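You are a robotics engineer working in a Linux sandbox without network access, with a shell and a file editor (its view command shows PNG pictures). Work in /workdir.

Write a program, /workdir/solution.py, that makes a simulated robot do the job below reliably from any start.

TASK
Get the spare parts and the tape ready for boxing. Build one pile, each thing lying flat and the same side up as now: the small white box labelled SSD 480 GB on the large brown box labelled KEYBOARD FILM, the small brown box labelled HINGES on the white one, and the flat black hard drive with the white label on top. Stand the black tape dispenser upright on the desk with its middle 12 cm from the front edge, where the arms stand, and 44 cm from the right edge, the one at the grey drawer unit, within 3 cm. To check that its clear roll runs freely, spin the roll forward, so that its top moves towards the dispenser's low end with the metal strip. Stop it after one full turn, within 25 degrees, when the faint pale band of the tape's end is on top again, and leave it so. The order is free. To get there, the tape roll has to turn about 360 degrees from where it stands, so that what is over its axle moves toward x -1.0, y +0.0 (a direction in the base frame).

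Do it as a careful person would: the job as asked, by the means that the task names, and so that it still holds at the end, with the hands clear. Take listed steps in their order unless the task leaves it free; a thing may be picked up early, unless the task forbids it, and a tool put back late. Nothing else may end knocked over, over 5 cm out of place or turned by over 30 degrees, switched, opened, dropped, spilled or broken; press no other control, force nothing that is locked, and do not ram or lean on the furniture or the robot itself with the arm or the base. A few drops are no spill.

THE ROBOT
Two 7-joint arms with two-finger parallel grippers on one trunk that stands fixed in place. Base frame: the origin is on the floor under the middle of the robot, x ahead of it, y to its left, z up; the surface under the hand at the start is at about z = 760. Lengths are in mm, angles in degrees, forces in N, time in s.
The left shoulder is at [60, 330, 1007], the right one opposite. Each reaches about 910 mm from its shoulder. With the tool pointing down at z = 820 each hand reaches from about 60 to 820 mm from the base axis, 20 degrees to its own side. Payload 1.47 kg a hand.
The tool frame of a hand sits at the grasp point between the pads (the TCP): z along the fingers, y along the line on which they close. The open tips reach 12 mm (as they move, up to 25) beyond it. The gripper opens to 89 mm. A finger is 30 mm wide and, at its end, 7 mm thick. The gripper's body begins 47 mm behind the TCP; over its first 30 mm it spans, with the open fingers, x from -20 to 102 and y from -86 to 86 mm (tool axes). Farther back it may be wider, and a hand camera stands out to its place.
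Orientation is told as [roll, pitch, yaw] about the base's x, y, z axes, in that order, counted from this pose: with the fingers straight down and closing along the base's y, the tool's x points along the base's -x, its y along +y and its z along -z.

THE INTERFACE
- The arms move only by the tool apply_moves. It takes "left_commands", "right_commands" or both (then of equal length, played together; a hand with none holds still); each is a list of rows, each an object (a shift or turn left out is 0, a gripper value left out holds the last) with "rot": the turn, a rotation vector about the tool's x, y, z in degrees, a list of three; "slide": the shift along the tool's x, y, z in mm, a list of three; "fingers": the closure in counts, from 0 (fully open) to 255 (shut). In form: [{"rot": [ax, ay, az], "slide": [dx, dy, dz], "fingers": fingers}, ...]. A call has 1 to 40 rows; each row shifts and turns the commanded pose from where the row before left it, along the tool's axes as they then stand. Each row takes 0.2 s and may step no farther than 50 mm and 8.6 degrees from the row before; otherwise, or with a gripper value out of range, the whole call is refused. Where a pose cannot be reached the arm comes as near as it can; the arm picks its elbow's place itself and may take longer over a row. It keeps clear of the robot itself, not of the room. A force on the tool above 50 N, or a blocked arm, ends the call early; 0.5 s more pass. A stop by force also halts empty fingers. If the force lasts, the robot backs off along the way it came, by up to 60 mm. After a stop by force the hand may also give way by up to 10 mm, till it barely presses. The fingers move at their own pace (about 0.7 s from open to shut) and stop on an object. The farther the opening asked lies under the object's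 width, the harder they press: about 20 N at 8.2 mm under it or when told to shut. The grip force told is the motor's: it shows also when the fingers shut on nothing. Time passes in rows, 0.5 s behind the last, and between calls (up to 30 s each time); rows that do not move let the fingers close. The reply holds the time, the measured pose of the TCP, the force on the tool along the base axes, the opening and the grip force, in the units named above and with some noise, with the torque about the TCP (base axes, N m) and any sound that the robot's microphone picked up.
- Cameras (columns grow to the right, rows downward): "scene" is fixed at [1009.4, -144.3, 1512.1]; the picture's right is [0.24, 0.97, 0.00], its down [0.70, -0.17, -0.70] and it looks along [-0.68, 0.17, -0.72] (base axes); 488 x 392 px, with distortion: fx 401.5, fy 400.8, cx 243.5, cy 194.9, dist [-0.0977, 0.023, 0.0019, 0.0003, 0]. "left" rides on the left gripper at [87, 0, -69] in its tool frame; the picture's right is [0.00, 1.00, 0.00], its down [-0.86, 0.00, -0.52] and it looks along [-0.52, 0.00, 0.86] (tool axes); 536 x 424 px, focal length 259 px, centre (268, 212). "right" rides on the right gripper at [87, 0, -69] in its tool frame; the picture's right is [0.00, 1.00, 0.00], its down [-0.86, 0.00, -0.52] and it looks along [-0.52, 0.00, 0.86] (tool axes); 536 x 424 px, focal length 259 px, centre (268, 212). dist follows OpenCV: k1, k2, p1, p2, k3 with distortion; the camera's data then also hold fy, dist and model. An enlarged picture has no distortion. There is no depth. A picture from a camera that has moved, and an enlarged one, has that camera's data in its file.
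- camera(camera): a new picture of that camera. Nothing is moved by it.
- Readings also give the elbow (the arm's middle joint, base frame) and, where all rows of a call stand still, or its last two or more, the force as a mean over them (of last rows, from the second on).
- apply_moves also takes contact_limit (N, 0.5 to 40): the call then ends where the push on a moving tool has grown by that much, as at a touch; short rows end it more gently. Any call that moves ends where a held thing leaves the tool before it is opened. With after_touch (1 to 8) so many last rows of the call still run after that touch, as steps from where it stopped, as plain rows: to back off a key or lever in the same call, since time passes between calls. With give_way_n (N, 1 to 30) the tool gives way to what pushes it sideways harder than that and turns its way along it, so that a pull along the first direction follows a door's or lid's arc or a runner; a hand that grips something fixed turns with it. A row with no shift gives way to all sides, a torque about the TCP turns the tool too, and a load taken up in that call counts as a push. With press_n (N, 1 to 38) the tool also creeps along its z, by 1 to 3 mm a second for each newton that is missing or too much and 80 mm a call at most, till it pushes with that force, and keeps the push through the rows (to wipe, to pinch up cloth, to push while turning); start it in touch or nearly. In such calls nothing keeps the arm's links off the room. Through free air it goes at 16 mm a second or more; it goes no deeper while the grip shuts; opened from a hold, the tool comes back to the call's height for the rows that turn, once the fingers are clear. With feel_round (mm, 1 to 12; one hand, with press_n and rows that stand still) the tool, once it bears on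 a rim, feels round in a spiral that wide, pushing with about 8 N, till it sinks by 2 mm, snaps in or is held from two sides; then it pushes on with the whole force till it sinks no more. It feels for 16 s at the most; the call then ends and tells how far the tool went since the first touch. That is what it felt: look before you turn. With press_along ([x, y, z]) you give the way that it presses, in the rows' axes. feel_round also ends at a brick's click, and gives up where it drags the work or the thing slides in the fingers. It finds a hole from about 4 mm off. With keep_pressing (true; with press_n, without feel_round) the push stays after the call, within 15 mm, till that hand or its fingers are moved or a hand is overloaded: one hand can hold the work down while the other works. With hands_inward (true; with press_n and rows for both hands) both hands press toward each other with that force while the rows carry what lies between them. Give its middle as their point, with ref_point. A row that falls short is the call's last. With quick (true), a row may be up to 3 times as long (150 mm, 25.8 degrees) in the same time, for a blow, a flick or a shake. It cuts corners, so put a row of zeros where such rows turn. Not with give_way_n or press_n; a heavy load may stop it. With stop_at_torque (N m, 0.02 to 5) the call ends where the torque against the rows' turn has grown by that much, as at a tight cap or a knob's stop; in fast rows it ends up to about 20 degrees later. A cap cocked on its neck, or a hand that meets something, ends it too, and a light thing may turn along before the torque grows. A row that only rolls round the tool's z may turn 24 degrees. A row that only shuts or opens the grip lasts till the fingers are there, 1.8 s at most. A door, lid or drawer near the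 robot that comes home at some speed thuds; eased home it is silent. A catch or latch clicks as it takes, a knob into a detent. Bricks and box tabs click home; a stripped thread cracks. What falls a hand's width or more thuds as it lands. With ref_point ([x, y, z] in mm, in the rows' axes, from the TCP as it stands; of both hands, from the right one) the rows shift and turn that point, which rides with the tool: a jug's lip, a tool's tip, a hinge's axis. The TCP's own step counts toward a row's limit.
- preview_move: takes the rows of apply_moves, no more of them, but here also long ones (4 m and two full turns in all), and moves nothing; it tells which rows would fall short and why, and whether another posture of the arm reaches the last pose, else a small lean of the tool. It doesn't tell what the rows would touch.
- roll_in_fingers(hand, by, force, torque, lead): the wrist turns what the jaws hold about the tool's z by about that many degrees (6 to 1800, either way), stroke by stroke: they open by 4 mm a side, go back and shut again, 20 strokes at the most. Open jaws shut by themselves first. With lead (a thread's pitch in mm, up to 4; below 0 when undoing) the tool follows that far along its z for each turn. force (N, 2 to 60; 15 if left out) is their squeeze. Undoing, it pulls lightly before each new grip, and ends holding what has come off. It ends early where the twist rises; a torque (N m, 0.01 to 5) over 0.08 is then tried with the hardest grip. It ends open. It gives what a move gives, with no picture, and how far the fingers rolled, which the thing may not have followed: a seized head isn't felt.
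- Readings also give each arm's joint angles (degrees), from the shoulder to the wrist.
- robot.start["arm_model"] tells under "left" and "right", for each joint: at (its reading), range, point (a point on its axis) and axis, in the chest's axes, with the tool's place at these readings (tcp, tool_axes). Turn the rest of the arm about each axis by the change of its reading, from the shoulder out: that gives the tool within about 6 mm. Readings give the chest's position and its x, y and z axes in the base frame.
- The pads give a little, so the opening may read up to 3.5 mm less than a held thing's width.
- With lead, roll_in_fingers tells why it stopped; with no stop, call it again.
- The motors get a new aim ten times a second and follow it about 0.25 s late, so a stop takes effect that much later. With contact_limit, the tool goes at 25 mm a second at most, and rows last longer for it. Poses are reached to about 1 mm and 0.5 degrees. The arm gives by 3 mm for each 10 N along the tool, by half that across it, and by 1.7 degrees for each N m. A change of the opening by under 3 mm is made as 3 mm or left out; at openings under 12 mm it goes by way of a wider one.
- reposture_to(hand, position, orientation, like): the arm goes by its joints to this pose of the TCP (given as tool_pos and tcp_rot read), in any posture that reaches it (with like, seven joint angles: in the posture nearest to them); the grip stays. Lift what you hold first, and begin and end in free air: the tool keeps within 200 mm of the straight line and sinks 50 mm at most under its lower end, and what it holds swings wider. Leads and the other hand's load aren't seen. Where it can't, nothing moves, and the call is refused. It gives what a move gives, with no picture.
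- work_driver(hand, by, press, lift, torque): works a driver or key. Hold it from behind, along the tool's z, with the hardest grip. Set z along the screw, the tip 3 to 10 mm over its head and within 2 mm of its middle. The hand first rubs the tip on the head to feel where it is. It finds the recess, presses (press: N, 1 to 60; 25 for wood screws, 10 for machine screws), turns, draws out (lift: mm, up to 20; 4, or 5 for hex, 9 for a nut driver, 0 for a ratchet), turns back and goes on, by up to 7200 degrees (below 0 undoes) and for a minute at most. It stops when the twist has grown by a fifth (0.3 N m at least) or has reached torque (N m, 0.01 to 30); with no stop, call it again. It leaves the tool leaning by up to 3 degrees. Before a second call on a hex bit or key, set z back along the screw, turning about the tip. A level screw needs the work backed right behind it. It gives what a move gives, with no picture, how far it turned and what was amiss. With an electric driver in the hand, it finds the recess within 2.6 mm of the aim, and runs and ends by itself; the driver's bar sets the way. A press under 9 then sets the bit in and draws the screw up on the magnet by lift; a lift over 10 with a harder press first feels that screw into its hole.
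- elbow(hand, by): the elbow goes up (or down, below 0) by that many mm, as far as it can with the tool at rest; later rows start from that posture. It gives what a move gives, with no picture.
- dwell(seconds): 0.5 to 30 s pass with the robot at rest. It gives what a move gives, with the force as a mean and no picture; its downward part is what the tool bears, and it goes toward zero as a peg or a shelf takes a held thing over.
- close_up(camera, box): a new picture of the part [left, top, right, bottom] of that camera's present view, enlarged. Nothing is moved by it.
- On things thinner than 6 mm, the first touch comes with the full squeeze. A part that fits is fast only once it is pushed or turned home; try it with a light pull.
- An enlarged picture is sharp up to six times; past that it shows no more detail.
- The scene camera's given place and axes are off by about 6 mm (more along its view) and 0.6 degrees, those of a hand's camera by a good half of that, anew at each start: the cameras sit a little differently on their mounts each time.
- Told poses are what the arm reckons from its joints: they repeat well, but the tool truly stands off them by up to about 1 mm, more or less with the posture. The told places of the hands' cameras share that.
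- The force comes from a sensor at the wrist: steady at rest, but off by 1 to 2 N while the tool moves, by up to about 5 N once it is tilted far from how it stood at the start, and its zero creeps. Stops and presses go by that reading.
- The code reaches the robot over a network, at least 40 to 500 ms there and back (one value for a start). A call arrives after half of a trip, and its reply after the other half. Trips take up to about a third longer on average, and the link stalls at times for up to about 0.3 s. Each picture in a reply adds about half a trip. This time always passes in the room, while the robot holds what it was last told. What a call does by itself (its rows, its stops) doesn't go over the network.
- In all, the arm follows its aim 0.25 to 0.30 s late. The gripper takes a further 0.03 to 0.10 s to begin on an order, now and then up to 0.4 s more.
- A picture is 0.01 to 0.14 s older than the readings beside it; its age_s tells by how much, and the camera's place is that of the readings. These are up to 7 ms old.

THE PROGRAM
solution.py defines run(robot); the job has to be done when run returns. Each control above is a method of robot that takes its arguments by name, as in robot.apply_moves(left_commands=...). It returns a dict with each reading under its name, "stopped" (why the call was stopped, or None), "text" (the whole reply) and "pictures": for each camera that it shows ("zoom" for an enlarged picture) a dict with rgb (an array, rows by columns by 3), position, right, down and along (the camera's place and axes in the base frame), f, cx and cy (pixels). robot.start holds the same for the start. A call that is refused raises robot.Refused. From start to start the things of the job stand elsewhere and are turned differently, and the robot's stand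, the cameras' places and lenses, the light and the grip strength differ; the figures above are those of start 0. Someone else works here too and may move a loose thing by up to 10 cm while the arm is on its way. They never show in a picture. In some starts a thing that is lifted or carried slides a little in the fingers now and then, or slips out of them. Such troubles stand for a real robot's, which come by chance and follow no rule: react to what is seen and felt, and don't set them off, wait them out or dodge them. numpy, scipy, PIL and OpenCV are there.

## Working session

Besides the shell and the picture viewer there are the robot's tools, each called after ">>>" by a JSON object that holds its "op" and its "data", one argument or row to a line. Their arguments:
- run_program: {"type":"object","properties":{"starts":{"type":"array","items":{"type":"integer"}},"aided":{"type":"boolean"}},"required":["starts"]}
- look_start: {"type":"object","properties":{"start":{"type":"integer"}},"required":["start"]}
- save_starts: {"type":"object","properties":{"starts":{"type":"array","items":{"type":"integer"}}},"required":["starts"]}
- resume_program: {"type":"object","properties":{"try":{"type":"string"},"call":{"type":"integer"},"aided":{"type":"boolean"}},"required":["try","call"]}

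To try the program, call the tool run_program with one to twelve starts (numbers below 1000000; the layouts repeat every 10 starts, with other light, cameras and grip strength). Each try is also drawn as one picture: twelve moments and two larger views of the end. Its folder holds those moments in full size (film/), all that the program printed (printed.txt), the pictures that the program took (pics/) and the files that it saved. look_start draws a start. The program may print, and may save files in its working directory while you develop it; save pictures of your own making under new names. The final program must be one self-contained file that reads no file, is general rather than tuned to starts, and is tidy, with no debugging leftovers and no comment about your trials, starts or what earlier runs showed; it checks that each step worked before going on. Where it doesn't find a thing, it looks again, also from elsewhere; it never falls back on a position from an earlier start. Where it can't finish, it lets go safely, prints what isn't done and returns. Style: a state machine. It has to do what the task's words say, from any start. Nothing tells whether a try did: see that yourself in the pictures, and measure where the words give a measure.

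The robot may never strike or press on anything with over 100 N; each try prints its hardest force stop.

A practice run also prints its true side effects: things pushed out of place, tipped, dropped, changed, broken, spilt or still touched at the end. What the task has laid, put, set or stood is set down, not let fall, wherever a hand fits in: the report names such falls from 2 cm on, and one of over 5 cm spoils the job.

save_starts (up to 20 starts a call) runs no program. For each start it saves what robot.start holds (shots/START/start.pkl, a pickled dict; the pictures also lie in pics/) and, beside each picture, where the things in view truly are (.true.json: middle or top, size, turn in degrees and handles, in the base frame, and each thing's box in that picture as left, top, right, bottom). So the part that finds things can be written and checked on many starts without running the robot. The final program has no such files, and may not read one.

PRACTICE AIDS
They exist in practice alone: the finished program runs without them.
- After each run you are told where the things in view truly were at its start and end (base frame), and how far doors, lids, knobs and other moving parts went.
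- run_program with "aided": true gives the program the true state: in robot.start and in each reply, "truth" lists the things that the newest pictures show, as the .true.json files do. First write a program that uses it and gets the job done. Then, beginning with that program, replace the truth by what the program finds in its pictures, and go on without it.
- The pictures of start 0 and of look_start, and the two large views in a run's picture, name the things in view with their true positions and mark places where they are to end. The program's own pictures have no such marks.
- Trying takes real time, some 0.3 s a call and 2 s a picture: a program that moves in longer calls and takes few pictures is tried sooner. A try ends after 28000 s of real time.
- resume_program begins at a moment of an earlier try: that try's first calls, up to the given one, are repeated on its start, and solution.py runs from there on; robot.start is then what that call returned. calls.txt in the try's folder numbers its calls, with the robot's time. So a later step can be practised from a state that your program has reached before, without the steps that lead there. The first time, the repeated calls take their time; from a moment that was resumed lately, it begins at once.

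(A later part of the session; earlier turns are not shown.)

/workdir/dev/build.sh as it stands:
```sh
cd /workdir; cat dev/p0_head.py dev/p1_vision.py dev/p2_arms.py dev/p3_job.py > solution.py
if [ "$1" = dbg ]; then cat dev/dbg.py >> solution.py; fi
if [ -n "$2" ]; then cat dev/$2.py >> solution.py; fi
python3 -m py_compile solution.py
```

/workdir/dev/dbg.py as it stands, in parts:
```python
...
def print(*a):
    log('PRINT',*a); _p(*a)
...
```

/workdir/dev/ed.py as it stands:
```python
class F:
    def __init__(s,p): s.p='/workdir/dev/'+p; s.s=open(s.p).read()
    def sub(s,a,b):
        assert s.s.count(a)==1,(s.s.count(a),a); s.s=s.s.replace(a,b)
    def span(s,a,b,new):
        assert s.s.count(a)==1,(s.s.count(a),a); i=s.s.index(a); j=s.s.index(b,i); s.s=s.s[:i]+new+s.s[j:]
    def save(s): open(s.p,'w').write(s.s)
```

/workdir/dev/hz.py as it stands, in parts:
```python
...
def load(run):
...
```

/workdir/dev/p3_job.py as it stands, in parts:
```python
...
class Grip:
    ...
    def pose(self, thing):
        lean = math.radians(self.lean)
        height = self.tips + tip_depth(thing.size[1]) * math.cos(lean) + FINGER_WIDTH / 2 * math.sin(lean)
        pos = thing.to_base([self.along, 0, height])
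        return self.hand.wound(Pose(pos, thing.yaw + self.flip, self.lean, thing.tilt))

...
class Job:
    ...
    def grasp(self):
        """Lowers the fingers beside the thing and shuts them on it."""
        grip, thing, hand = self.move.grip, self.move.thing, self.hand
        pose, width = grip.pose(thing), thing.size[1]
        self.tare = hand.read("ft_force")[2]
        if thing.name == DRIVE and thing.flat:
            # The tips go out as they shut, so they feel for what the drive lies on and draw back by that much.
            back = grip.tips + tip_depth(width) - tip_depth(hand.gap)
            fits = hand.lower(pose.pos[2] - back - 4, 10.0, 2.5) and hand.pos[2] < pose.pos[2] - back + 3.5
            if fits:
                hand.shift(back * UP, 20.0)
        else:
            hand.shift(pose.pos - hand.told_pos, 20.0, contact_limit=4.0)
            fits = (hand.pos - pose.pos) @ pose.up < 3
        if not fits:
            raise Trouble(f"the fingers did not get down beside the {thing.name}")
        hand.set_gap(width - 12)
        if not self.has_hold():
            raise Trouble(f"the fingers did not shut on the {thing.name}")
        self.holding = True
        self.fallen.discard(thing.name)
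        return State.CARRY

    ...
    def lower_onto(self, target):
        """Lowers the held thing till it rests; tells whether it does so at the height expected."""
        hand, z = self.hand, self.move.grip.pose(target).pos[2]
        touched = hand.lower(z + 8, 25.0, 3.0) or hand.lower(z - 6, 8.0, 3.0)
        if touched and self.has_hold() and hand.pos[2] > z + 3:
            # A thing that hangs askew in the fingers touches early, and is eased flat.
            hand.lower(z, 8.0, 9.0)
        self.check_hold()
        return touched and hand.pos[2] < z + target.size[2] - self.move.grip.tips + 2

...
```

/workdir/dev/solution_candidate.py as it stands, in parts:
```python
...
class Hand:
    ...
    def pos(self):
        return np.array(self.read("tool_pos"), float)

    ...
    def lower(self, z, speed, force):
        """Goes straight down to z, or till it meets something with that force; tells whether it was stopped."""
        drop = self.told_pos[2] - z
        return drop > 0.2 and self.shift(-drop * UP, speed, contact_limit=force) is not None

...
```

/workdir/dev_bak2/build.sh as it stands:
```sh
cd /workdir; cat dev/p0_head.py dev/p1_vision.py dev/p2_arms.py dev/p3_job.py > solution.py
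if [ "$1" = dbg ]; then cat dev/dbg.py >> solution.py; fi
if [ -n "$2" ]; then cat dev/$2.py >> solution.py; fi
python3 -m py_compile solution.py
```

View /workdir/runs/025_start6484/film.png

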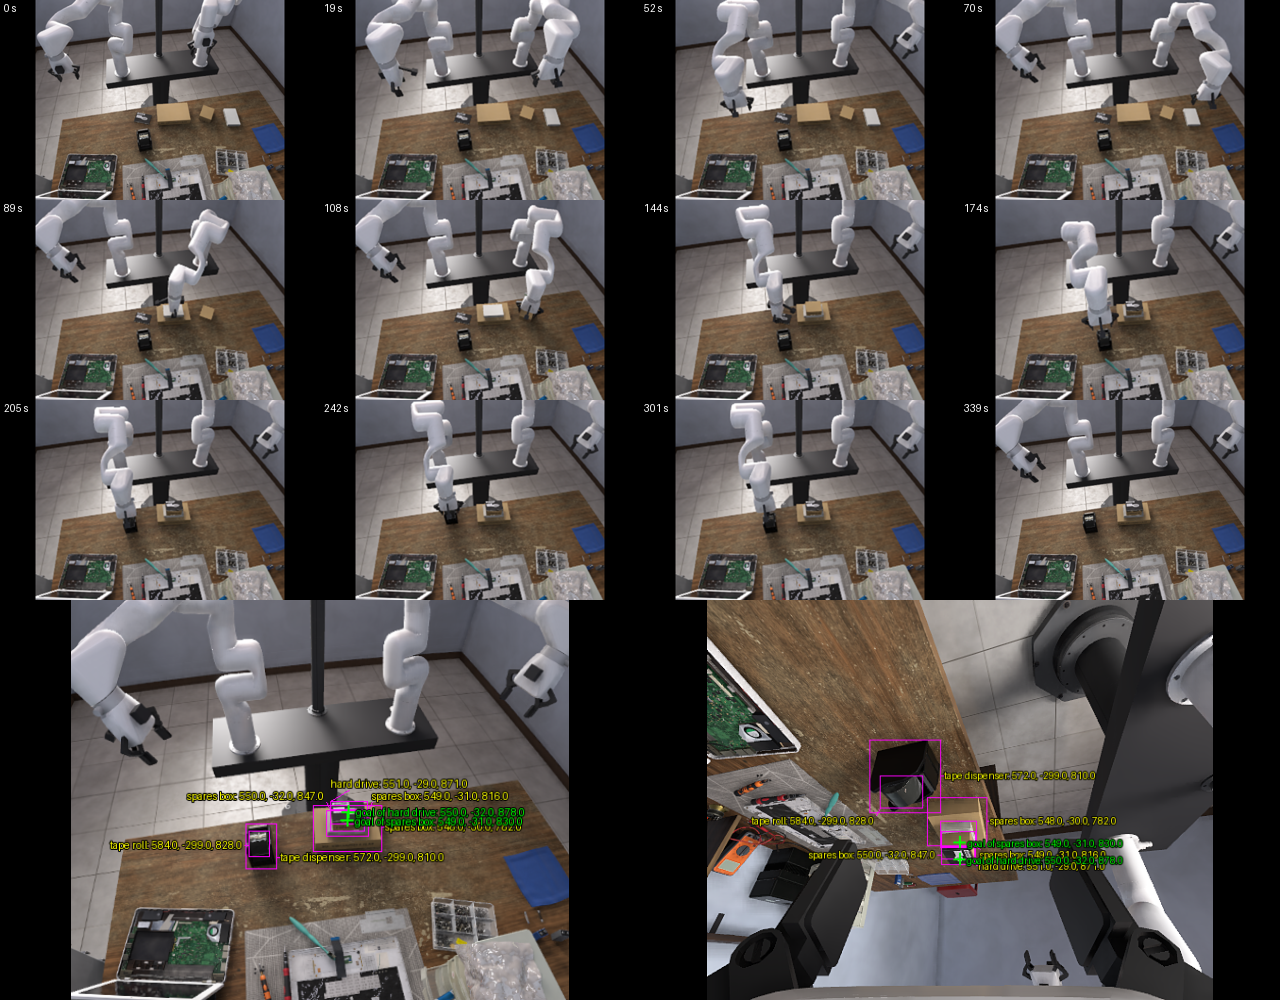

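```bash
cd /workdir && python3 - <<'E'
import glob,json,re
for s in (6484,8606,11939):
    print('==',s)
    for p in sorted(glob.glob(f'runs/025_start{s}/pics/*.json')):
        n=p.split('/')[-1]
        if 'zoom' in n or 'scene' in n: continue
        j=json.load(open(p)); pos=j.get('position') or j.get('pos')
        i=int(n[:3])
        if (s!=11939 and 125<i<200) or (s==11939 and 85<i<135): print(n[:-5],[round(x) for x in pos],end=' | ')
    print()
E
```

```text
== 6484
126_right [433, 118, 1030] | 130_right [787, -233, 1040] | 132_right [786, -234, 959] | 146_right [659, -300, 1041] | 148_right [708, -436, 1014] | 150_right [672, -301, 1040] | 160_right [671, -301, 1039] | 169_right [672, -301, 1040] | 177_right [660, -302, 1040] | 179_right [709, -439, 1015] | 182_right [601, -296, 1040] | 184_right [602, -295, 959] | 198_right [660, -300, 1041] | 
== 8606
126_right [566, -162, 1029] | 130_right [742, -275, 1041] | 132_right [742, -274, 960] | 146_right [607, -346, 1041] | 148_right [655, -210, 1016] | 150_right [618, -345, 1041] | 159_right [606, -345, 1040] | 161_right [656, -210, 1016] | 165_right [594, -431, 1040] | 167_right [594, -430, 960] | 180_right [607, -347, 1040] | 182_right [656, -210, 1017] | 185_right [618, -345, 1041] | 194_right [618, -345, 1040] | 
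== 11939
089_left [636, 131, 929] | 090_right [370, -623, 1105] | 097_left [636, 130, 1044] | 100_left [514, -100, 1022] | 103_left [480, -31, 1004] | 105_left [479, -32, 867] | 114_left [481, -32, 1004] | 116_left [340, -62, 979] | 120_left [503, 142, 1003] | 122_left [503, 141, 867] | 131_left [635, 132, 979] | 132_right [370, -623, 1105] | 
```

```bash
cd /workdir && python3 - <<'E'
import cv2,numpy as np
L=[(6484,'146_right'),(6484,'169_right'),(6484,'177_right'),(8606,'146_right'),(8606,'150_right'),(8606,'159_right'),(11939,'103_left'),(11939,'105_left'),(11939,'114_left')]
ims=[]
for s,n in L:
    im=cv2.resize(cv2.imread(f'runs/025_start{s}/pics/{n}.png'),(430,340)); cv2.putText(im,f'{s} {n}',(5,20),0,0.6,(0,0,255),2); ims.append(im)
cv2.imwrite('/tmp/t.png',np.vstack([np.hstack(ims[i:i+3]) for i in range(0,9,3)]))
ims=[]
for s in (2040,3151,4262,5373,6484,7595,8606,9717,10828,11939):
    import glob
    p=sorted(glob.glob(f'runs/025_start{s}/pics/*.png'))
    im=cv2.resize(cv2.imread(p[-4]),(300,236)); cv2.putText(im,str(s),(5,20),0,0.7,(0,0,255),2); ims.append(im)
cv2.imwrite('/tmp/ends.png',np.vstack([np.hstack(ims[i:i+5]) for i in range(0,10,5)]))
E
```

```text
(no output)
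```

View /tmp/t.png

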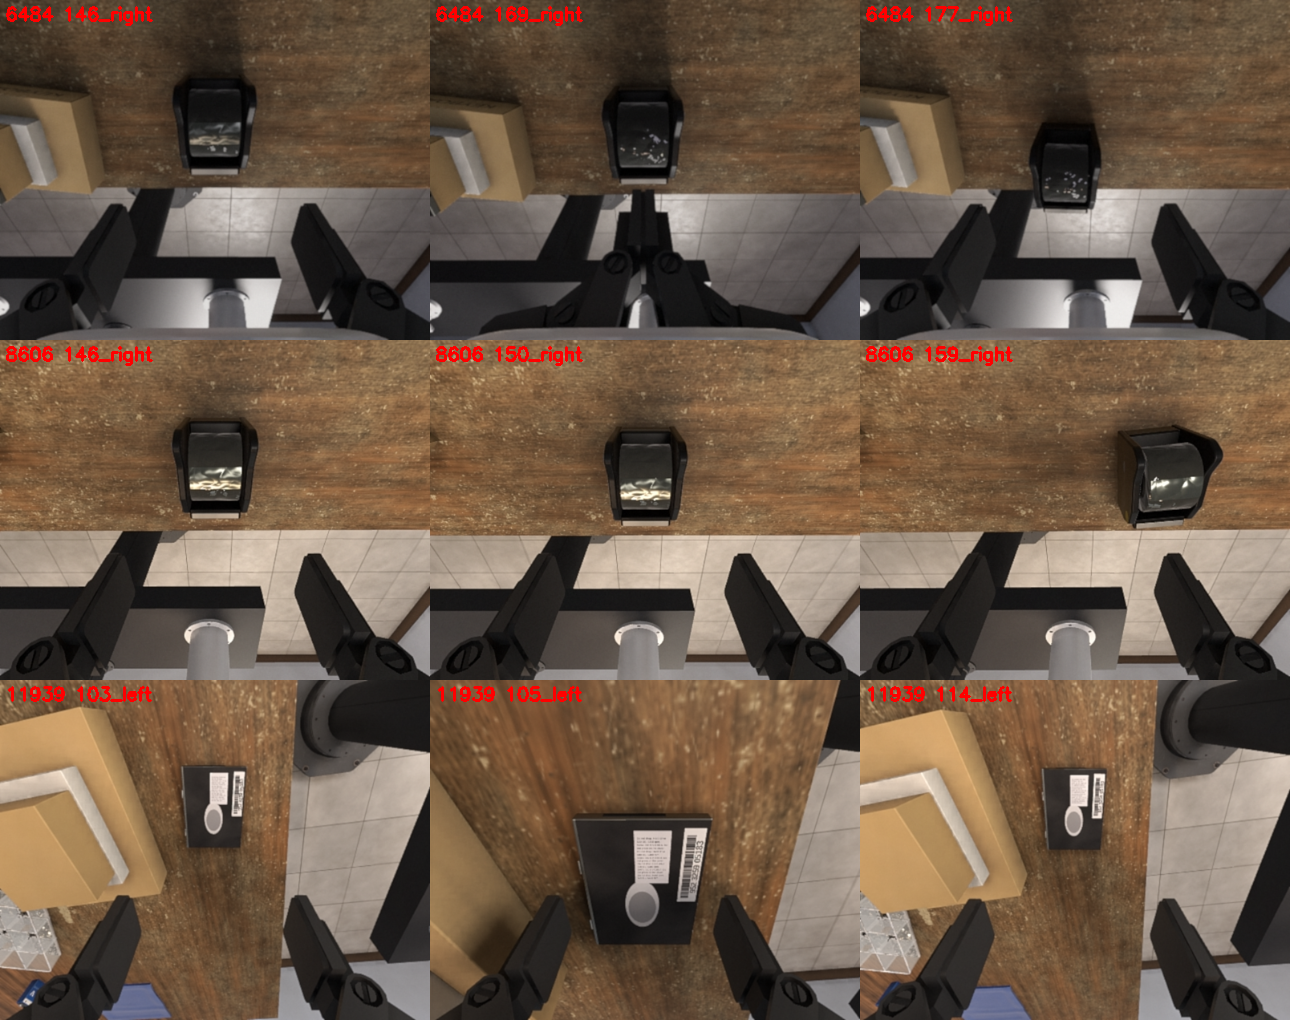

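View /tmp/ends.png

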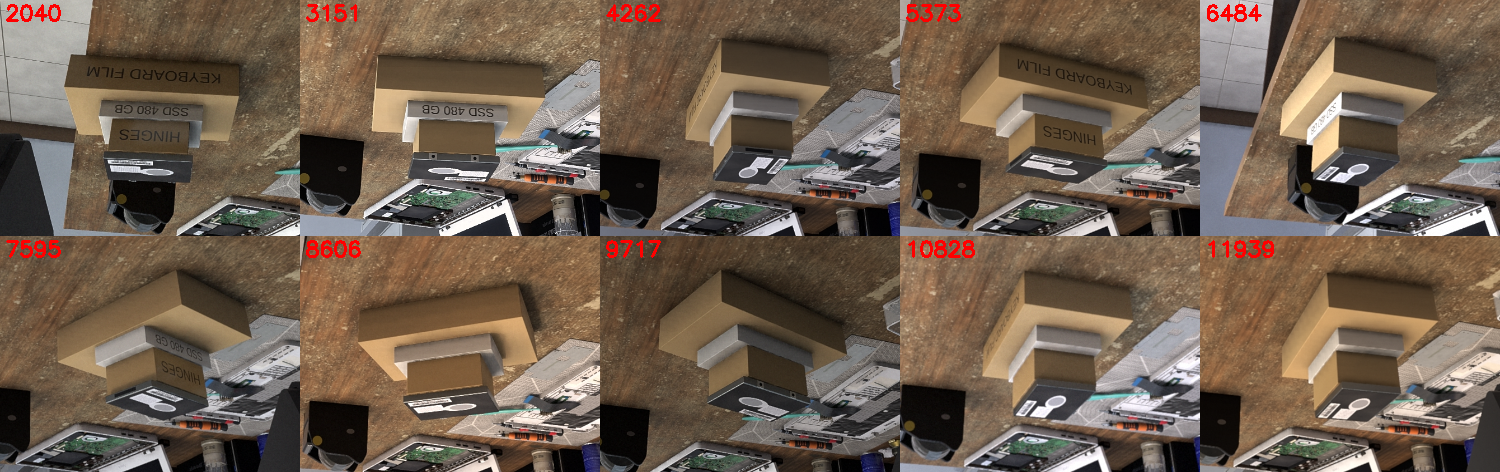

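```bash
cd /workdir && md5sum solution.py dev/solution_candidate.py && sed -n 76,104p runs/025_start11939/calls.txt; cat dev/resume.py | head -40
```

```text
630c4fac724062006673d832e0073902  solution.py
630c4fac724062006673d832e0073902  dev/solution_candidate.py
76 128.1 s apply_moves
77 129.1 s apply_moves
78 130.8 s apply_moves
79 130.8 s camera
80 138.5 s apply_moves
81 138.6 s camera
82 142.1 s apply_moves
83 143.2 s apply_moves
84 143.2 s camera
85 145.4 s apply_moves
86 145.5 s camera
87 146.4 s apply_moves
88 150.0 s apply_moves
89 151.6 s apply_moves
90 154.0 s apply_moves
91 154.8 s apply_moves
92 155.6 s apply_moves
93 155.7 s camera
94 158.2 s apply_moves
95 158.2 s camera
96 165.3 s apply_moves
97 166.3 s apply_moves
98 166.4 s camera
99 168.5 s apply_moves
100 168.6 s camera
101 174.1 s apply_moves
102 177.4 s apply_moves
103 178.4 s apply_moves
104 179.4 s apply_moves

_run0=run
def run(robot):
    class R:
        Refused=robot.Refused
        def __getattr__(s,k): return getattr(robot,k)
    r=R(); st=dict(robot.start); _p('keys',[k for k in st if k in('arm_model','pictures')],list(st.get('pictures',{})))
    if 'arm_model' not in st: st['arm_model']=_pk.load(open('/workdir/shots/4/start.pkl','rb'))['arm_model']
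    st['pictures']={h:robot.camera(camera=h)['pictures'][h] for h in('left','right')}
    r.start=st
    _run0(r)
```

```bash
cd /workdir && cat > solution.py <<'E'
def run(robot):
    def show(r, tag):
        print(tag, r["time_s"], r["left_tool_pos"], r["left_tcp_rot"], r["left_ft_force"], r["left_finger_gap"], r.get("stopped"))
    show(robot.start, "start")
    r = robot.start
    r = robot.apply_moves(left_commands=[{"slide": [0, 0, (r["left_tool_pos"][2] - 779) / 10]}] * 10, contact_limit=2.5)
    show(r, "to 779")
    for k in range(12):
        r = robot.apply_moves(left_commands=[{"slide": [0, 0, 0.7]}, {}, {}])
        show(r, "step")
        if r["left_ft_force"][2] > 5:
            break
    show(robot.apply_moves(left_commands=[{"slide": [0, 0, -20]}] * 2), "up")
E
```

```text
(no output)
```

>>> {"op": "resume_program", "data": {
  "try": "025_start11939",
  "call": 87,
  "aided": true
}}

```text
start 11939: the program ran to its end; ended at 164 s after 13 calls; force stops 0; side effects: none; picture: runs/026_start11939/film.png
truly, at the start (base frame, mm): tape roll middle [534.0, -187.0, 828.0], turned to -0.0 degrees (shut 0.0, open 360.0); spares box middle [649.0, 316.0, 771.0], turned 91.0 degrees; spares box middle [642.0, 43.0, 782.0], turned 93.0 degrees; spares box middle [537.0, 378.0, 780.0], turned 25.0 degrees; hard drive middle [492.0, 53.0, 764.0], turned 172.0 degrees; tape dispenser middle [522.0, -187.0, 810.0], turned -90.0 degrees; bare desk edge top [525.0, -40.0, 760.0], turned -90.0 degrees; old toothbrush middle [810.0, -193.0, 773.0], turned 37.0 degrees; touchpad bracket middle [798.0, 2.0, 762.0], turned -94.0 degrees
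truly, at the end (base frame, mm): tape roll middle [534.0, -187.0, 828.0], turned to -0.0 degrees (shut 0.0, open 360.0); spares box middle [642.0, 42.0, 816.0], turned 93.0 degrees; spares box middle [642.0, 43.0, 782.0], turned 93.0 degrees; spares box middle [641.0, 42.0, 847.0], turned 93.0 degrees; hard drive middle [492.0, 53.0, 764.0], turned 172.0 degrees; tape dispenser middle [522.0, -187.0, 810.0], turned -90.0 degrees; bare desk edge top [525.0, -40.0, 760.0], turned -90.0 degrees; touchpad bracket middle [798.0, 2.0, 762.0], turned -94.0 degrees; old toothbrush middle [810.0, -193.0, 773.0], turned 37.0 degrees; screw tray middle [863.0, 210.0, 776.0], turned -109.0 degrees; vibration motor middle [886.0, 164.0, 767.0], turned -177.0 degrees; keyboard ribbon middle [868.0, -135.0, 772.0], its own corners [[818.0, -122.0, 765.0], [818.0, -146.0, 769.0], [918.0, -149.0, 770.0], [920.0, -125.0, 770.0]], 100% lying open; buzzer disc middle [904.0, 166.0, 765.0], turned -91.0 degrees; yellow warning plate middle [900.0, 192.0, 765.0], turned -132.0 degrees
truly, parts that move: tape roll turns from 0 (shut) to 360 (open) degrees: -0 at the start, -0 to -0 on the way, -0 at the end; laptop fan turns from 0 (shut) to 360 (open) degrees: -0 at the start, -0 to -0 on the way, -0 at the end; laptop lid turns from 0 (shut) to 130 (open) degrees: 108.5 at the start, 108.5 to 108.5 on the way, 108.5 at the end
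start 146.4 [493.0, 54.4, 797.7] [0.1, 0.2, 82.9] [0.1, 0.1, 0.3] 82.5 None
to 779 149.0 [492.1, 53.8, 778.6] [0.2, 0.2, 82.9] [0.0, 0.3, 0.2] 82.5 None
step 150.2 [492.4, 53.8, 779.0] [0.1, 0.2, 82.9] [-0.1, 0.2, 0.2] 82.5 None
step 151.4 [492.5, 53.8, 778.1] [0.1, 0.2, 82.9] [0.0, 0.3, 0.2] 82.5 None
step 152.7 [492.4, 53.8, 777.2] [0.1, 0.2, 82.9] [0.2, 0.2, 0.2] 82.5 None
step 153.9 [492.4, 53.8, 776.0] [0.1, 0.2, 82.9] [0.0, 0.0, 0.4] 82.5 None
step 155.1 [492.5, 53.8, 776.0] [0.1, 0.2, 82.9] [0.1, 0.1, 0.4] 82.5 None
step 156.3 [492.5, 53.7, 775.1] [0.1, 0.2, 82.9] [0.1, 0.0, 0.2] 82.5 None
step 157.6 [492.3, 53.7, 774.6] [0.1, 0.2, 82.9] [0.0, 0.1, 1.4] 82.5 None
step 158.8 [492.3, 53.8, 774.6] [0.1, 0.2, 82.9] [0.1, -0.2, 1.7] 82.8 None
step 160.0 [492.3, 53.7, 774.6] [0.1, 0.1, 82.9] [-0.5, 0.3, 2.8] 82.8 None
step 161.2 [492.5, 53.7, 774.4] [0.1, 0.1, 82.9] [-0.7, 0.8, 4.4] 83.1 None
step 162.5 [492.7, 53.7, 774.1] [0.2, 0.1, 82.9] [-1.3, 1.3, 6.2] 83.7 None
up 163.5 [492.6, 54.3, 811.2] [0.1, 0.2, 83.0] [0.0, 0.0, 0.0] 82.5 None
```

```bash
cd /workdir && cp dev/solution_candidate.py solution.py && python3 - <<'E'
import glob,re,collections
C=collections.defaultdict(collections.Counter)
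for f in glob.glob('runs/014_*/log.txt')+glob.glob('runs/022_*/log.txt')+glob.glob('runs/023_*/log.txt'):
    st=None
    for l in open(f):
        if l.startswith('STATE'): st=l.split()[1]
        m=re.match(r"\s+mv . (\d+) \{'contact_limit': ([\d.]+)\}",l)
        if m:
            r=re.search(r'stopped in row (\d+)',l)
            a='after' if 'stopped' in l and not r else None
            C[st,m.group(2)][(int(m.group(1))-int(r.group(1))) if r else (a or 'none')]+=1
for k,v in C.items(): print(k,sorted(v.items(),key=str))
E
```

```text
('feel_desk', '3.0') [(2, 5), (3, 9), (4, 4), (5, 4)]
('grasp', '4.0') [('none', 68)]
('set_down', '3.0') [('none', 86), (0, 4), (1, 46), (2, 29), (3, 5), (5, 2)]
('grasp', '2.5') [(0, 23), (1, 3)]
('stroke_roll', '2.0') [('none', 1), (1, 61), (2, 133), (3, 4)]
('recover', '3.0') [(27, 1), (37, 2), (38, 1), (39, 1)]
('drag_clear', '2.0') [(2, 1)]
('set_down', '9.0') [('none', 3)]
```

```bash
cd /workdir && python3 - <<'E'
import sys; sys.path.insert(0,'dev')
from ed import F
f=F('p3_job.py')
f.sub("hand.lower(pose.pos[2] - back - 4, 10.0, 2.5)","hand.lower(pose.pos[2] - back - 8, 10.0, 2.5)")
f.sub("hand.lower(z - 6, 8.0, 3.0)","hand.lower(z - 9, 8.0, 3.0)")
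f.save()
E
sh dev/build.sh && diff dev/solution_candidate.py solution.py; md5sum solution.py; awk 'length>120' solution.py | wc -l
```

```text
1422c1422
<             fits = hand.lower(pose.pos[2] - back - 4, 10.0, 2.5) and hand.pos[2] < pose.pos[2] - back + 3.5
---
>             fits = hand.lower(pose.pos[2] - back - 8, 10.0, 2.5) and hand.pos[2] < pose.pos[2] - back + 3.5
1487c1487
<         touched = hand.lower(z + 8, 25.0, 3.0) or hand.lower(z - 6, 8.0, 3.0)
---
>         touched = hand.lower(z + 8, 25.0, 3.0) or hand.lower(z - 9, 8.0, 3.0)
a9db245a097e01cd83c2d896b3a4c80d  solution.py
0
```

>>> {"op": "run_program", "data": {
  "starts": [20460,31571,42682,53793,64804,75915,86026,97137,108248,119359],
  "aided": false
}}

```text
start 20460: the program ran to its end; ended at 295 s after 213 calls; force stops 0; side effects: none; picture: runs/027_start20460/film.png
truly, at the start (base frame, mm): tape roll middle [598.0, -176.0, 828.0], turned to -0.0 degrees (shut 0.0, open 360.0); spares box middle [431.0, 209.0, 771.0], turned -176.0 degrees; spares box middle [443.0, -1.0, 782.0], turned -170.0 degrees; spares box middle [499.0, 322.0, 780.0], turned 166.0 degrees; hard drive middle [423.0, -326.0, 764.0], turned 79.0 degrees; tape dispenser middle [586.0, -176.0, 810.0], turned -90.0 degrees; bare desk edge top [475.0, -40.0, 760.0], turned -90.0 degrees; touchpad bracket middle [748.0, 2.0, 762.0], turned -94.0 degrees; screw tray middle [813.0, 210.0, 776.0], turned -109.0 degrees; old toothbrush middle [760.0, -193.0, 773.0], turned 37.0 degrees; vibration motor middle [836.0, 164.0, 767.0], turned -177.0 degrees; yellow warning plate middle [850.0, 192.0, 765.0], turned -132.0 degrees; coin cell middle [841.0, 272.0, 766.0], turned -90.0 degrees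; buzzer disc middle [854.0, 166.0, 765.0], turned -91.0 degrees
truly, at the end (base frame, mm): tape roll middle [483.0, -298.0, 828.0], turned to 359.5 degrees (shut 0.0, open 360.0); spares box middle [443.0, -2.0, 816.0], turned -170.0 degrees; spares box middle [443.0, -1.0, 782.0], turned -170.0 degrees; spares box middle [445.0, -2.0, 847.0], turned -169.0 degrees; hard drive middle [445.0, -1.0, 871.0], turned 100.0 degrees; tape dispenser middle [471.0, -298.0, 810.0], turned -90.0 degrees; bare desk edge top [475.0, -40.0, 760.0], turned -90.0 degrees; laptop fan middle [699.0, -448.0, 772.0], turned to -0.0 degrees (shut 0.0, open 360.0); opened laptop middle [717.0, -543.0, 769.0], turned -100.0 degrees
truly, parts that move: tape roll turns from 0 (shut) to 360 (open) degrees: -0 at the start, -0.1 to 359.5 on the way, 359.5 at the end; laptop fan turns from 0 (shut) to 360 (open) degrees: -0 at the start, -0 to -0 on the way, -0 at the end; laptop lid turns from 0 (shut) to 130 (open) degrees: 108.5 at the start, 108.5 to 108.5 on the way, 108.5 at the end
The job is done.

start 31571: the program ran to its end; ended at 319 s after 213 calls; force stops 0; side effects: none; picture: runs/027_start31571/film.png
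truly, at the start (base frame, mm): tape roll middle [577.0, -178.0, 828.0], turned to -0.0 degrees (shut 0.0, open 360.0); spares box middle [534.0, 331.0, 771.0], turned -159.0 degrees; spares box middle [593.0, -30.0, 782.0], turned 10.0 degrees; spares box middle [402.0, 328.0, 780.0], turned -74.0 degrees; hard drive middle [393.0, -190.0, 764.0], turned -120.0 degrees; tape dispenser middle [565.0, -178.0, 810.0], turned -90.0 degrees; bare desk edge top [475.0, -40.0, 760.0], turned -90.0 degrees; old toothbrush middle [760.0, -193.0, 773.0], turned 37.0 degrees; touchpad bracket middle [748.0, 2.0, 762.0], turned -94.0 degrees; keyboard ribbon middle [818.0, -135.0, 772.0], its own corners [[768.0, -122.0, 765.0], [768.0, -146.0, 769.0], [868.0, -149.0, 770.0], [870.0, -125.0, 770.0]], 100% lying open; woven work mat middle [873.0, -150.0, 761.0], turned -92.0 degrees
truly, at the end (base frame, mm): tape roll middle [492.0, -290.0, 828.0], turned to 358.9 degrees (shut 0.0, open 360.0); spares box middle [593.0, -30.0, 816.0], turned -171.0 degrees; spares box middle [593.0, -30.0, 782.0], turned 10.0 degrees; spares box middle [593.0, -30.0, 847.0], turned 9.0 degrees; hard drive middle [594.0, -29.0, 871.0], turned -81.0 degrees; tape dispenser middle [480.0, -291.0, 810.0], turned -87.0 degrees; bare desk edge top [475.0, -40.0, 760.0], turned -90.0 degrees; laptop fan middle [699.0, -448.0, 772.0], turned to -0.0 degrees (shut 0.0, open 360.0); opened laptop middle [717.0, -543.0, 769.0], turned -100.0 degrees; microfibre cloth middle [718.0, 518.0, 763.0], its own corners [[629.0, 600.0, 763.0], [636.0, 434.0, 763.0], [802.0, 438.0, 763.0], [796.0, 604.0, 763.0]], 100% lying open
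truly, parts that move: tape roll turns from 0 (shut) to 360 (open) degrees: -0 at the start, -1.4 to 358.9 on the way, 358.9 at the end; laptop fan turns from 0 (shut) to 360 (open) degrees: -0 at the start, -0 to -0 on the way, -0 at the end; laptop lid turns from 0 (shut) to 130 (open) degrees: 108.5 at the start, 108.5 to 108.5 on the way, 108.5 at the end; top tower drawer slides from 0 (shut) to 95 (open) mm: 0 at the start, 0 to 0 on the way, 0 at the end
CARRY: the tape dispenser does not hang free in the fingers
The job is done.

start 42682: the program ran to its end; ended at 325 s after 211 calls; force stops 0; side effects: none; picture: runs/027_start42682/film.png
truly, at the start (base frame, mm): tape roll middle [616.0, -265.0, 828.0], turned to -0.0 degrees (shut 0.0, open 360.0); spares box middle [499.0, 329.0, 771.0], turned 27.0 degrees; spares box middle [584.0, -2.0, 782.0], turned -88.0 degrees; spares box middle [448.0, 82.0, 780.0], turned 111.0 degrees; hard drive middle [404.0, -213.0, 764.0], turned 47.0 degrees; tape dispenser middle [604.0, -265.0, 810.0], turned -90.0 degrees; bare desk edge top [475.0, -90.0, 760.0], turned -90.0 degrees; touchpad bracket middle [748.0, -48.0, 762.0], turned -94.0 degrees; screw tray middle [813.0, 160.0, 776.0], turned -109.0 degrees; old toothbrush middle [760.0, -243.0, 773.0], turned 37.0 degrees
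truly, at the end (base frame, mm): tape roll middle [483.0, -348.0, 828.0], turned to 360.4 degrees (shut 0.0, open 360.0); spares box middle [585.0, -2.0, 816.0], turned 91.0 degrees; spares box middle [584.0, -2.0, 782.0], turned -88.0 degrees; spares box middle [584.0, -3.0, 847.0], turned 91.0 degrees; hard drive middle [584.0, -2.0, 871.0], turned 1.0 degrees; tape dispenser middle [471.0, -348.0, 810.0], turned -90.0 degrees; bare desk edge top [475.0, -90.0, 760.0], turned -90.0 degrees; laptop fan middle [699.0, -498.0, 772.0], turned to -0.0 degrees (shut 0.0, open 360.0); opened laptop middle [717.0, -593.0, 769.0], turned -100.0 degrees
truly, parts that move: tape roll turns from 0 (shut) to 360 (open) degrees: -0 at the start, -0.7 to 360.4 on the way, 360.4 at the end; laptop fan turns from 0 (shut) to 360 (open) degrees: -0 at the start, -0 to -0 on the way, -0 at the end; laptop lid turns from 0 (shut) to 130 (open) degrees: 108.5 at the start, 108.5 to 108.5 on the way, 108.5 at the end; top tower drawer slides from 0 (shut) to 95 (open) mm: 0 at the start, 0 to 0 on the way, 0 at the end; fourth tower drawer slides from 0 (shut) to 95 (open) mm: 0 at the start, 0 to 0 on the way, 0 at the end
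The job is done.

start 53793: the program ran to its end; ended at 383 s after 217 calls; force stops 0; side effects: none; picture: runs/027_start53793/film.png
truly, at the start (base frame, mm): tape roll middle [616.0, -197.0, 828.0], turned to -0.0 degrees (shut 0.0, open 360.0); spares box middle [580.0, 377.0, 771.0], turned -53.0 degrees; spares box middle [597.0, 26.0, 782.0], turned 172.0 degrees; spares box middle [432.0, 144.0, 780.0], turned 98.0 degrees; hard drive middle [481.0, -191.0, 764.0], turned -15.0 degrees; tape dispenser middle [604.0, -197.0, 810.0], turned -90.0 degrees; bare desk edge top [525.0, -40.0, 760.0], turned -90.0 degrees
truly, at the end (base frame, mm): tape roll middle [533.0, -298.0, 828.0], turned to 361.2 degrees (shut 0.0, open 360.0); spares box middle [597.0, 26.0, 816.0], turned -8.0 degrees; spares box middle [597.0, 26.0, 782.0], turned 172.0 degrees; spares box middle [596.0, 26.0, 847.0], turned 172.0 degrees; hard drive middle [592.0, 26.0, 871.0], turned -98.0 degrees; tape dispenser middle [521.0, -298.0, 810.0], turned -90.0 degrees; bare desk edge top [525.0, -40.0, 760.0], turned -90.0 degrees
truly, parts that move: tape roll turns from 0 (shut) to 360 (open) degrees: -0 at the start, -1.7 to 361.2 on the way, 361.2 at the end; laptop lid turns from 0 (shut) to 130 (open) degrees: 108.5 at the start, 108.5 to 108.5 on the way, 108.5 at the end; top tower drawer slides from 0 (shut) to 95 (open) mm: 0 at the start, 0 to 0 on the way, 0 at the end; laptop fan turns from 0 (shut) to 360 (open) degrees: -0 at the start, -0 to -0 on the way, -0 at the end; fourth tower drawer slides from 0 (shut) to 95 (open) mm: 0 at the start, 0 to 0 on the way, 0 at the end
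The hard drive or a thing near it is not where it was; planning anew.
The job is done.

start 64804: the program ran to its end; ended at 327 s after 215 calls; force stops 0; side effects: none; picture: runs/027_start64804/film.png
truly, at the start (base frame, mm): tape roll middle [709.0, -230.0, 828.0], turned to -0.0 degrees (shut 0.0, open 360.0); spares box middle [637.0, 337.0, 771.0], turned -11.0 degrees; spares box middle [548.0, -30.0, 782.0], turned 83.0 degrees; spares box middle [588.0, 182.0, 780.0], turned 145.0 degrees; hard drive middle [537.0, -220.0, 764.0], turned 156.0 degrees; tape dispenser middle [697.0, -230.0, 810.0], turned -90.0 degrees
truly, at the end (base frame, mm): tape roll middle [584.0, -298.0, 828.0], turned to 359.5 degrees (shut 0.0, open 360.0); spares box middle [549.0, -30.0, 816.0], turned -97.0 degrees; spares box middle [548.0, -30.0, 782.0], turned 83.0 degrees; spares box middle [548.0, -30.0, 847.0], turned 83.0 degrees; hard drive middle [547.0, -27.0, 871.0], turned 173.0 degrees; tape dispenser middle [572.0, -298.0, 810.0], turned -90.0 degrees
truly, parts that move: tape roll turns from 0 (shut) to 360 (open) degrees: -0 at the start, -0.3 to 359.5 on the way, 359.5 at the end; laptop fan turns from 0 (shut) to 360 (open) degrees: -0 at the start, -0 to -0 on the way, -0 at the end; laptop lid turns from 0 (shut) to 130 (open) degrees: 108.5 at the start, 108.5 to 108.5 on the way, 108.5 at the end; fourth tower drawer slides from 0 (shut) to 95 (open) mm: 0 at the start, 0 to 0 on the way, 0 at the end; top tower drawer slides from 0 (shut) to 95 (open) mm: 0 at the start, 0 to 0 on the way, 0 at the end
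The HINGES box or a thing near it is not where it was; planning anew.
The job is done.

start 75915: the program ran to its end; ended at 311 s after 212 calls; force stops 0; side effects: none; picture: runs/027_start75915/film.png
truly, at the start (base frame, mm): tape roll middle [710.0, -157.0, 828.0], turned to -0.0 degrees (shut 0.0, open 360.0); spares box middle [522.0, 332.0, 771.0], turned 151.0 degrees; spares box middle [693.0, 28.0, 782.0], turned 67.0 degrees; spares box middle [519.0, 77.0, 780.0], turned -133.0 degrees; hard drive middle [550.0, -199.0, 764.0], turned 165.0 degrees; tape dispenser middle [698.0, -157.0, 810.0], turned -90.0 degrees; bare desk edge top [575.0, -40.0, 760.0], turned -90.0 degrees
truly, at the end (base frame, mm): tape roll middle [581.0, -300.0, 828.0], turned to 361.1 degrees (shut 0.0, open 360.0); spares box middle [691.0, 27.0, 816.0], turned 157.0 degrees; spares box middle [693.0, 28.0, 782.0], turned 67.0 degrees; spares box middle [692.0, 27.0, 847.0], turned 157.0 degrees; hard drive middle [695.0, 27.0, 871.0], turned 66.0 degrees; tape dispenser middle [569.0, -300.0, 810.0], turned -90.0 degrees; bare desk edge top [575.0, -40.0, 760.0], turned -90.0 degrees
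truly, parts that move: tape roll turns from 0 (shut) to 360 (open) degrees: -0 at the start, -0.5 to 361.1 on the way, 361.1 at the end; laptop fan turns from 0 (shut) to 360 (open) degrees: -0 at the start, -0 to -0 on the way, -0 at the end; laptop lid turns from 0 (shut) to 130 (open) degrees: 108.5 at the start, 108.5 to 108.5 on the way, 108.5 at the end
The job is done.

start 86026: the program ran to its end; ended at 319 s after 216 calls; force stops 0; side effects: none; picture: runs/027_start86026/film.png
truly, at the start (base frame, mm): tape roll middle [669.0, -275.0, 828.0], turned to -0.0 degrees (shut 0.0, open 360.0); spares box middle [626.0, 235.0, 771.0], turned -53.0 degrees; spares box middle [601.0, 30.0, 782.0], turned 35.0 degrees; spares box middle [465.0, 220.0, 780.0], turned 41.0 degrees; hard drive middle [468.0, -224.0, 764.0], turned 57.0 degrees; tape dispenser middle [657.0, -275.0, 810.0], turned -90.0 degrees; bare desk edge top [525.0, -90.0, 760.0], turned -90.0 degrees
truly, at the end (base frame, mm): tape roll middle [533.0, -346.0, 828.0], turned to 361.9 degrees (shut 0.0, open 360.0); spares box middle [602.0, 30.0, 816.0], turned 35.0 degrees; spares box middle [601.0, 30.0, 782.0], turned 35.0 degrees; spares box middle [603.0, 31.0, 847.0], turned 36.0 degrees; hard drive middle [601.0, 30.0, 871.0], turned 126.0 degrees; tape dispenser middle [521.0, -346.0, 810.0], turned -90.0 degrees; bare desk edge top [525.0, -90.0, 760.0], turned -90.0 degrees
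truly, parts that move: tape roll turns from 0 (shut) to 360 (open) degrees: -0 at the start, -0.7 to 361.9 on the way, 361.9 at the end; laptop fan turns from 0 (shut) to 360 (open) degrees: -0 at the start, -0 to -0 on the way, -0 at the end; laptop lid turns from 0 (shut) to 130 (open) degrees: 108.5 at the start, 108.5 to 108.5 on the way, 108.5 at the end; fourth tower drawer slides from 0 (shut) to 95 (open) mm: 0 at the start, 0 to 0 on the way, 0 at the end; top tower drawer slides from 0 (shut) to 95 (open) mm: 0 at the start, 0 to 0 on the way, 0 at the end
The SSD box or a thing near it is not where it was; planning anew.
The job is done.

start 97137: the program ran to its end; ended at 339 s after 211 calls; force stops 0; side effects: none; picture: runs/027_start97137/film.png
truly, at the start (base frame, mm): tape roll middle [605.0, -186.0, 828.0], turned to -0.0 degrees (shut 0.0, open 360.0); spares box middle [515.0, 426.0, 771.0], turned 54.0 degrees; spares box middle [588.0, 119.0, 782.0], turned -19.0 degrees; spares box middle [402.0, 122.0, 780.0], turned 30.0 degrees; hard drive middle [456.0, -137.0, 764.0], turned -17.0 degrees; tape dispenser middle [593.0, -186.0, 810.0], turned -90.0 degrees; bare desk edge top [475.0, 10.0, 760.0], turned -90.0 degrees
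truly, at the end (base frame, mm): tape roll middle [483.0, -246.0, 828.0], turned to 361.7 degrees (shut 0.0, open 360.0); spares box middle [589.0, 119.0, 816.0], turned -18.0 degrees; spares box middle [588.0, 119.0, 782.0], turned -19.0 degrees; spares box middle [589.0, 118.0, 847.0], turned -18.0 degrees; hard drive middle [591.0, 115.0, 871.0], turned -109.0 degrees; tape dispenser middle [471.0, -246.0, 810.0], turned -90.0 degrees; bare desk edge top [475.0, 10.0, 760.0], turned -90.0 degrees; opened laptop middle [717.0, -493.0, 769.0], turned -100.0 degrees; laptop fan middle [699.0, -398.0, 772.0], turned to -0.0 degrees (shut 0.0, open 360.0)
truly, parts that move: tape roll turns from 0 (shut) to 360 (open) degrees: -0 at the start, -0.6 to 361.7 on the way, 361.7 at the end; laptop fan turns from 0 (shut) to 360 (open) degrees: -0 at the start, -0 to -0 on the way, -0 at the end; laptop lid turns from 0 (shut) to 130 (open) degrees: 108.5 at the start, 108.5 to 108.5 on the way, 108.5 at the end; top tower drawer slides from 0 (shut) to 95 (open) mm: 0 at the start, 0 to 0 on the way, 0 at the end; fourth tower drawer slides from 0 (shut) to 95 (open) mm: 0 at the start, 0 to 0 on the way, 0 at the end
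The job is done.

start 108248: the program ran to its end; ended at 434 s after 249 calls; force stops 0; side effects: none; picture: runs/027_start108248/film.png
truly, at the start (base frame, mm): tape roll middle [585.0, -186.0, 828.0], turned to -0.0 degrees (shut 0.0, open 360.0); spares box middle [574.0, 466.0, 771.0], turned 83.0 degrees; spares box middle [580.0, 50.0, 782.0], turned -90.0 degrees; spares box middle [432.0, 82.0, 780.0], turned 61.0 degrees; hard drive middle [395.0, -129.0, 764.0], turned -146.0 degrees; tape dispenser middle [573.0, -186.0, 810.0], turned -90.0 degrees; bare desk edge top [475.0, 10.0, 760.0], turned -90.0 degrees; opened laptop middle [717.0, -493.0, 769.0], turned -100.0 degrees; laptop fan middle [699.0, -398.0, 772.0], turned to -0.0 degrees (shut 0.0, open 360.0); screw tray middle [813.0, 260.0, 776.0], turned -109.0 degrees; laptop lid middle [839.0, -515.0, 866.0], turned to 108.5 degrees (shut 0.0, open 130.0); touchpad bracket middle [748.0, 52.0, 762.0], turned -94.0 degrees; yellow warning plate middle [850.0, 242.0, 765.0], turned -132.0 degrees; microfibre cloth middle [718.0, 568.0, 763.0], its own corners [[629.0, 650.0, 763.0], [636.0, 484.0, 763.0], [802.0, 488.0, 763.0], [796.0, 654.0, 763.0]], 100% lying open
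truly, at the end (base frame, mm): tape roll middle [483.0, -250.0, 828.0], turned to 358.7 degrees (shut 0.0, open 360.0); spares box middle [579.0, 50.0, 816.0], turned 90.0 degrees; spares box middle [580.0, 50.0, 782.0], turned -90.0 degrees; spares box middle [579.0, 50.0, 847.0], turned 90.0 degrees; hard drive middle [579.0, 53.0, 871.0], turned -180.0 degrees; tape dispenser middle [471.0, -250.0, 810.0], turned -90.0 degrees; bare desk edge top [475.0, 10.0, 760.0], turned -90.0 degrees; opened laptop middle [717.0, -493.0, 769.0], turned -100.0 degrees; laptop fan middle [699.0, -398.0, 772.0], turned to -0.0 degrees (shut 0.0, open 360.0)
truly, parts that move: tape roll turns from 0 (shut) to 360 (open) degrees: -0 at the start, -0 to 358.7 on the way, 358.7 at the end; laptop fan turns from 0 (shut) to 360 (open) degrees: -0 at the start, -0 to -0 on the way, -0 at the end; laptop lid turns from 0 (shut) to 130 (open) degrees: 108.5 at the start, 108.5 to 108.5 on the way, 108.5 at the end; top tower drawer slides from 0 (shut) to 95 (open) mm: 0 at the start, 0 to 0 on the way, 0 at the end; fourth tower drawer slides from 0 (shut) to 95 (open) mm: 0 at the start, 0 to 0 on the way, 0 at the end
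CARRY: the hard drive has slipped from the fingers
CARRY: the hard drive has slipped from the fingers
The job is done.

start 119359: the program ran to its end; ended at 448 s after 257 calls; force stops 0; side effects: none; picture: runs/027_start119359/film.png
truly, at the start (base frame, mm): tape roll middle [534.0, -187.0, 828.0], turned to -0.0 degrees (shut 0.0, open 360.0); spares box middle [649.0, 316.0, 771.0], turned 91.0 degrees; spares box middle [642.0, 43.0, 782.0], turned 93.0 degrees; spares box middle [537.0, 378.0, 780.0], turned 25.0 degrees; hard drive middle [492.0, 53.0, 764.0], turned 172.0 degrees; tape dispenser middle [522.0, -187.0, 810.0], turned -90.0 degrees; bare desk edge top [525.0, -40.0, 760.0], turned -90.0 degrees; old toothbrush middle [810.0, -193.0, 773.0], turned 37.0 degrees
truly, at the end (base frame, mm): tape roll middle [533.0, -297.0, 828.0], turned to 362.9 degrees (shut 0.0, open 360.0); spares box middle [642.0, 44.0, 816.0], turned 93.0 degrees; spares box middle [642.0, 43.0, 782.0], turned 93.0 degrees; spares box middle [641.0, 46.0, 847.0], turned 93.0 degrees; hard drive middle [640.0, 45.0, 871.0], turned -177.0 degrees; tape dispenser middle [521.0, -296.0, 810.0], turned -90.0 degrees; bare desk edge top [525.0, -40.0, 760.0], turned -90.0 degrees
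truly, parts that move: tape roll turns from 0 (shut) to 360 (open) degrees: -0 at the start, -0.7 to 362.9 on the way, 362.9 at the end; laptop fan turns from 0 (shut) to 360 (open) degrees: -0 at the start, -0 to -0 on the way, -0 at the end; laptop lid turns from 0 (shut) to 130 (open) degrees: 108.5 at the start, 108.5 to 108.5 on the way, 108.5 at the end; top tower drawer slides from 0 (shut) to 95 (open) mm: 0 at the start, 0 to 0 on the way, 0 at the end
The SSD box or a thing near it is not where it was; planning anew.
CARRY: the hard drive has slipped from the fingers
The hard drive or a thing near it is not where it was; planning anew.
The job is done.
```

```bash
cd /workdir && python3 - <<'E'
import cv2,numpy as np,glob
S=(20460,31571,42682,53793,64804,75915,86026,97137,108248,119359)
rows=[]
for k in ('pile','roll'):
    ims=[]
    for s in S:
        p=sorted(glob.glob(f'runs/027_start{s}/pics/*_zoom.png'))
        im=cv2.imread(p[-4] if k=='pile' else p[-5])
        if k=='roll': im=(255*(im/255.)**0.6).astype(np.uint8)
        im=cv2.resize(im,(300,236)); cv2.putText(im,str(s),(5,20),0,0.7,(0,0,255),2); ims.append(im)
    rows+=[np.hstack(ims[i:i+5]) for i in range(0,10,5)]
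cv2.imwrite('/tmp/ends.png',np.vstack(rows))
E
md5sum solution.py runs/027_start20460/solution.py; grep -n -i -E "truth|open\(|pickle|start [0-9]|trial|debug" solution.py
```

```text
a9db245a097e01cd83c2d896b3a4c80d  solution.py
a9db245a097e01cd83c2d896b3a4c80d  runs/027_start20460/solution.py
180:FLAT_TRIALS, TUMBLED_TRIALS = lattice(*[(-1, 1, 13)] * 3), lattice(*[(-1, 1, 3)] * 6)
488:    trials = FLAT_TRIALS if thing.flat else TUMBLED_TRIALS
494:        places = np.clip(2 * (span * slopes @ trials.T + reach), 0, contrast.shape[1] - 1.001)
499:        best = trials[(weights @ values - 1e-2 * np.abs(trials).sum(1)).argmax()]
```

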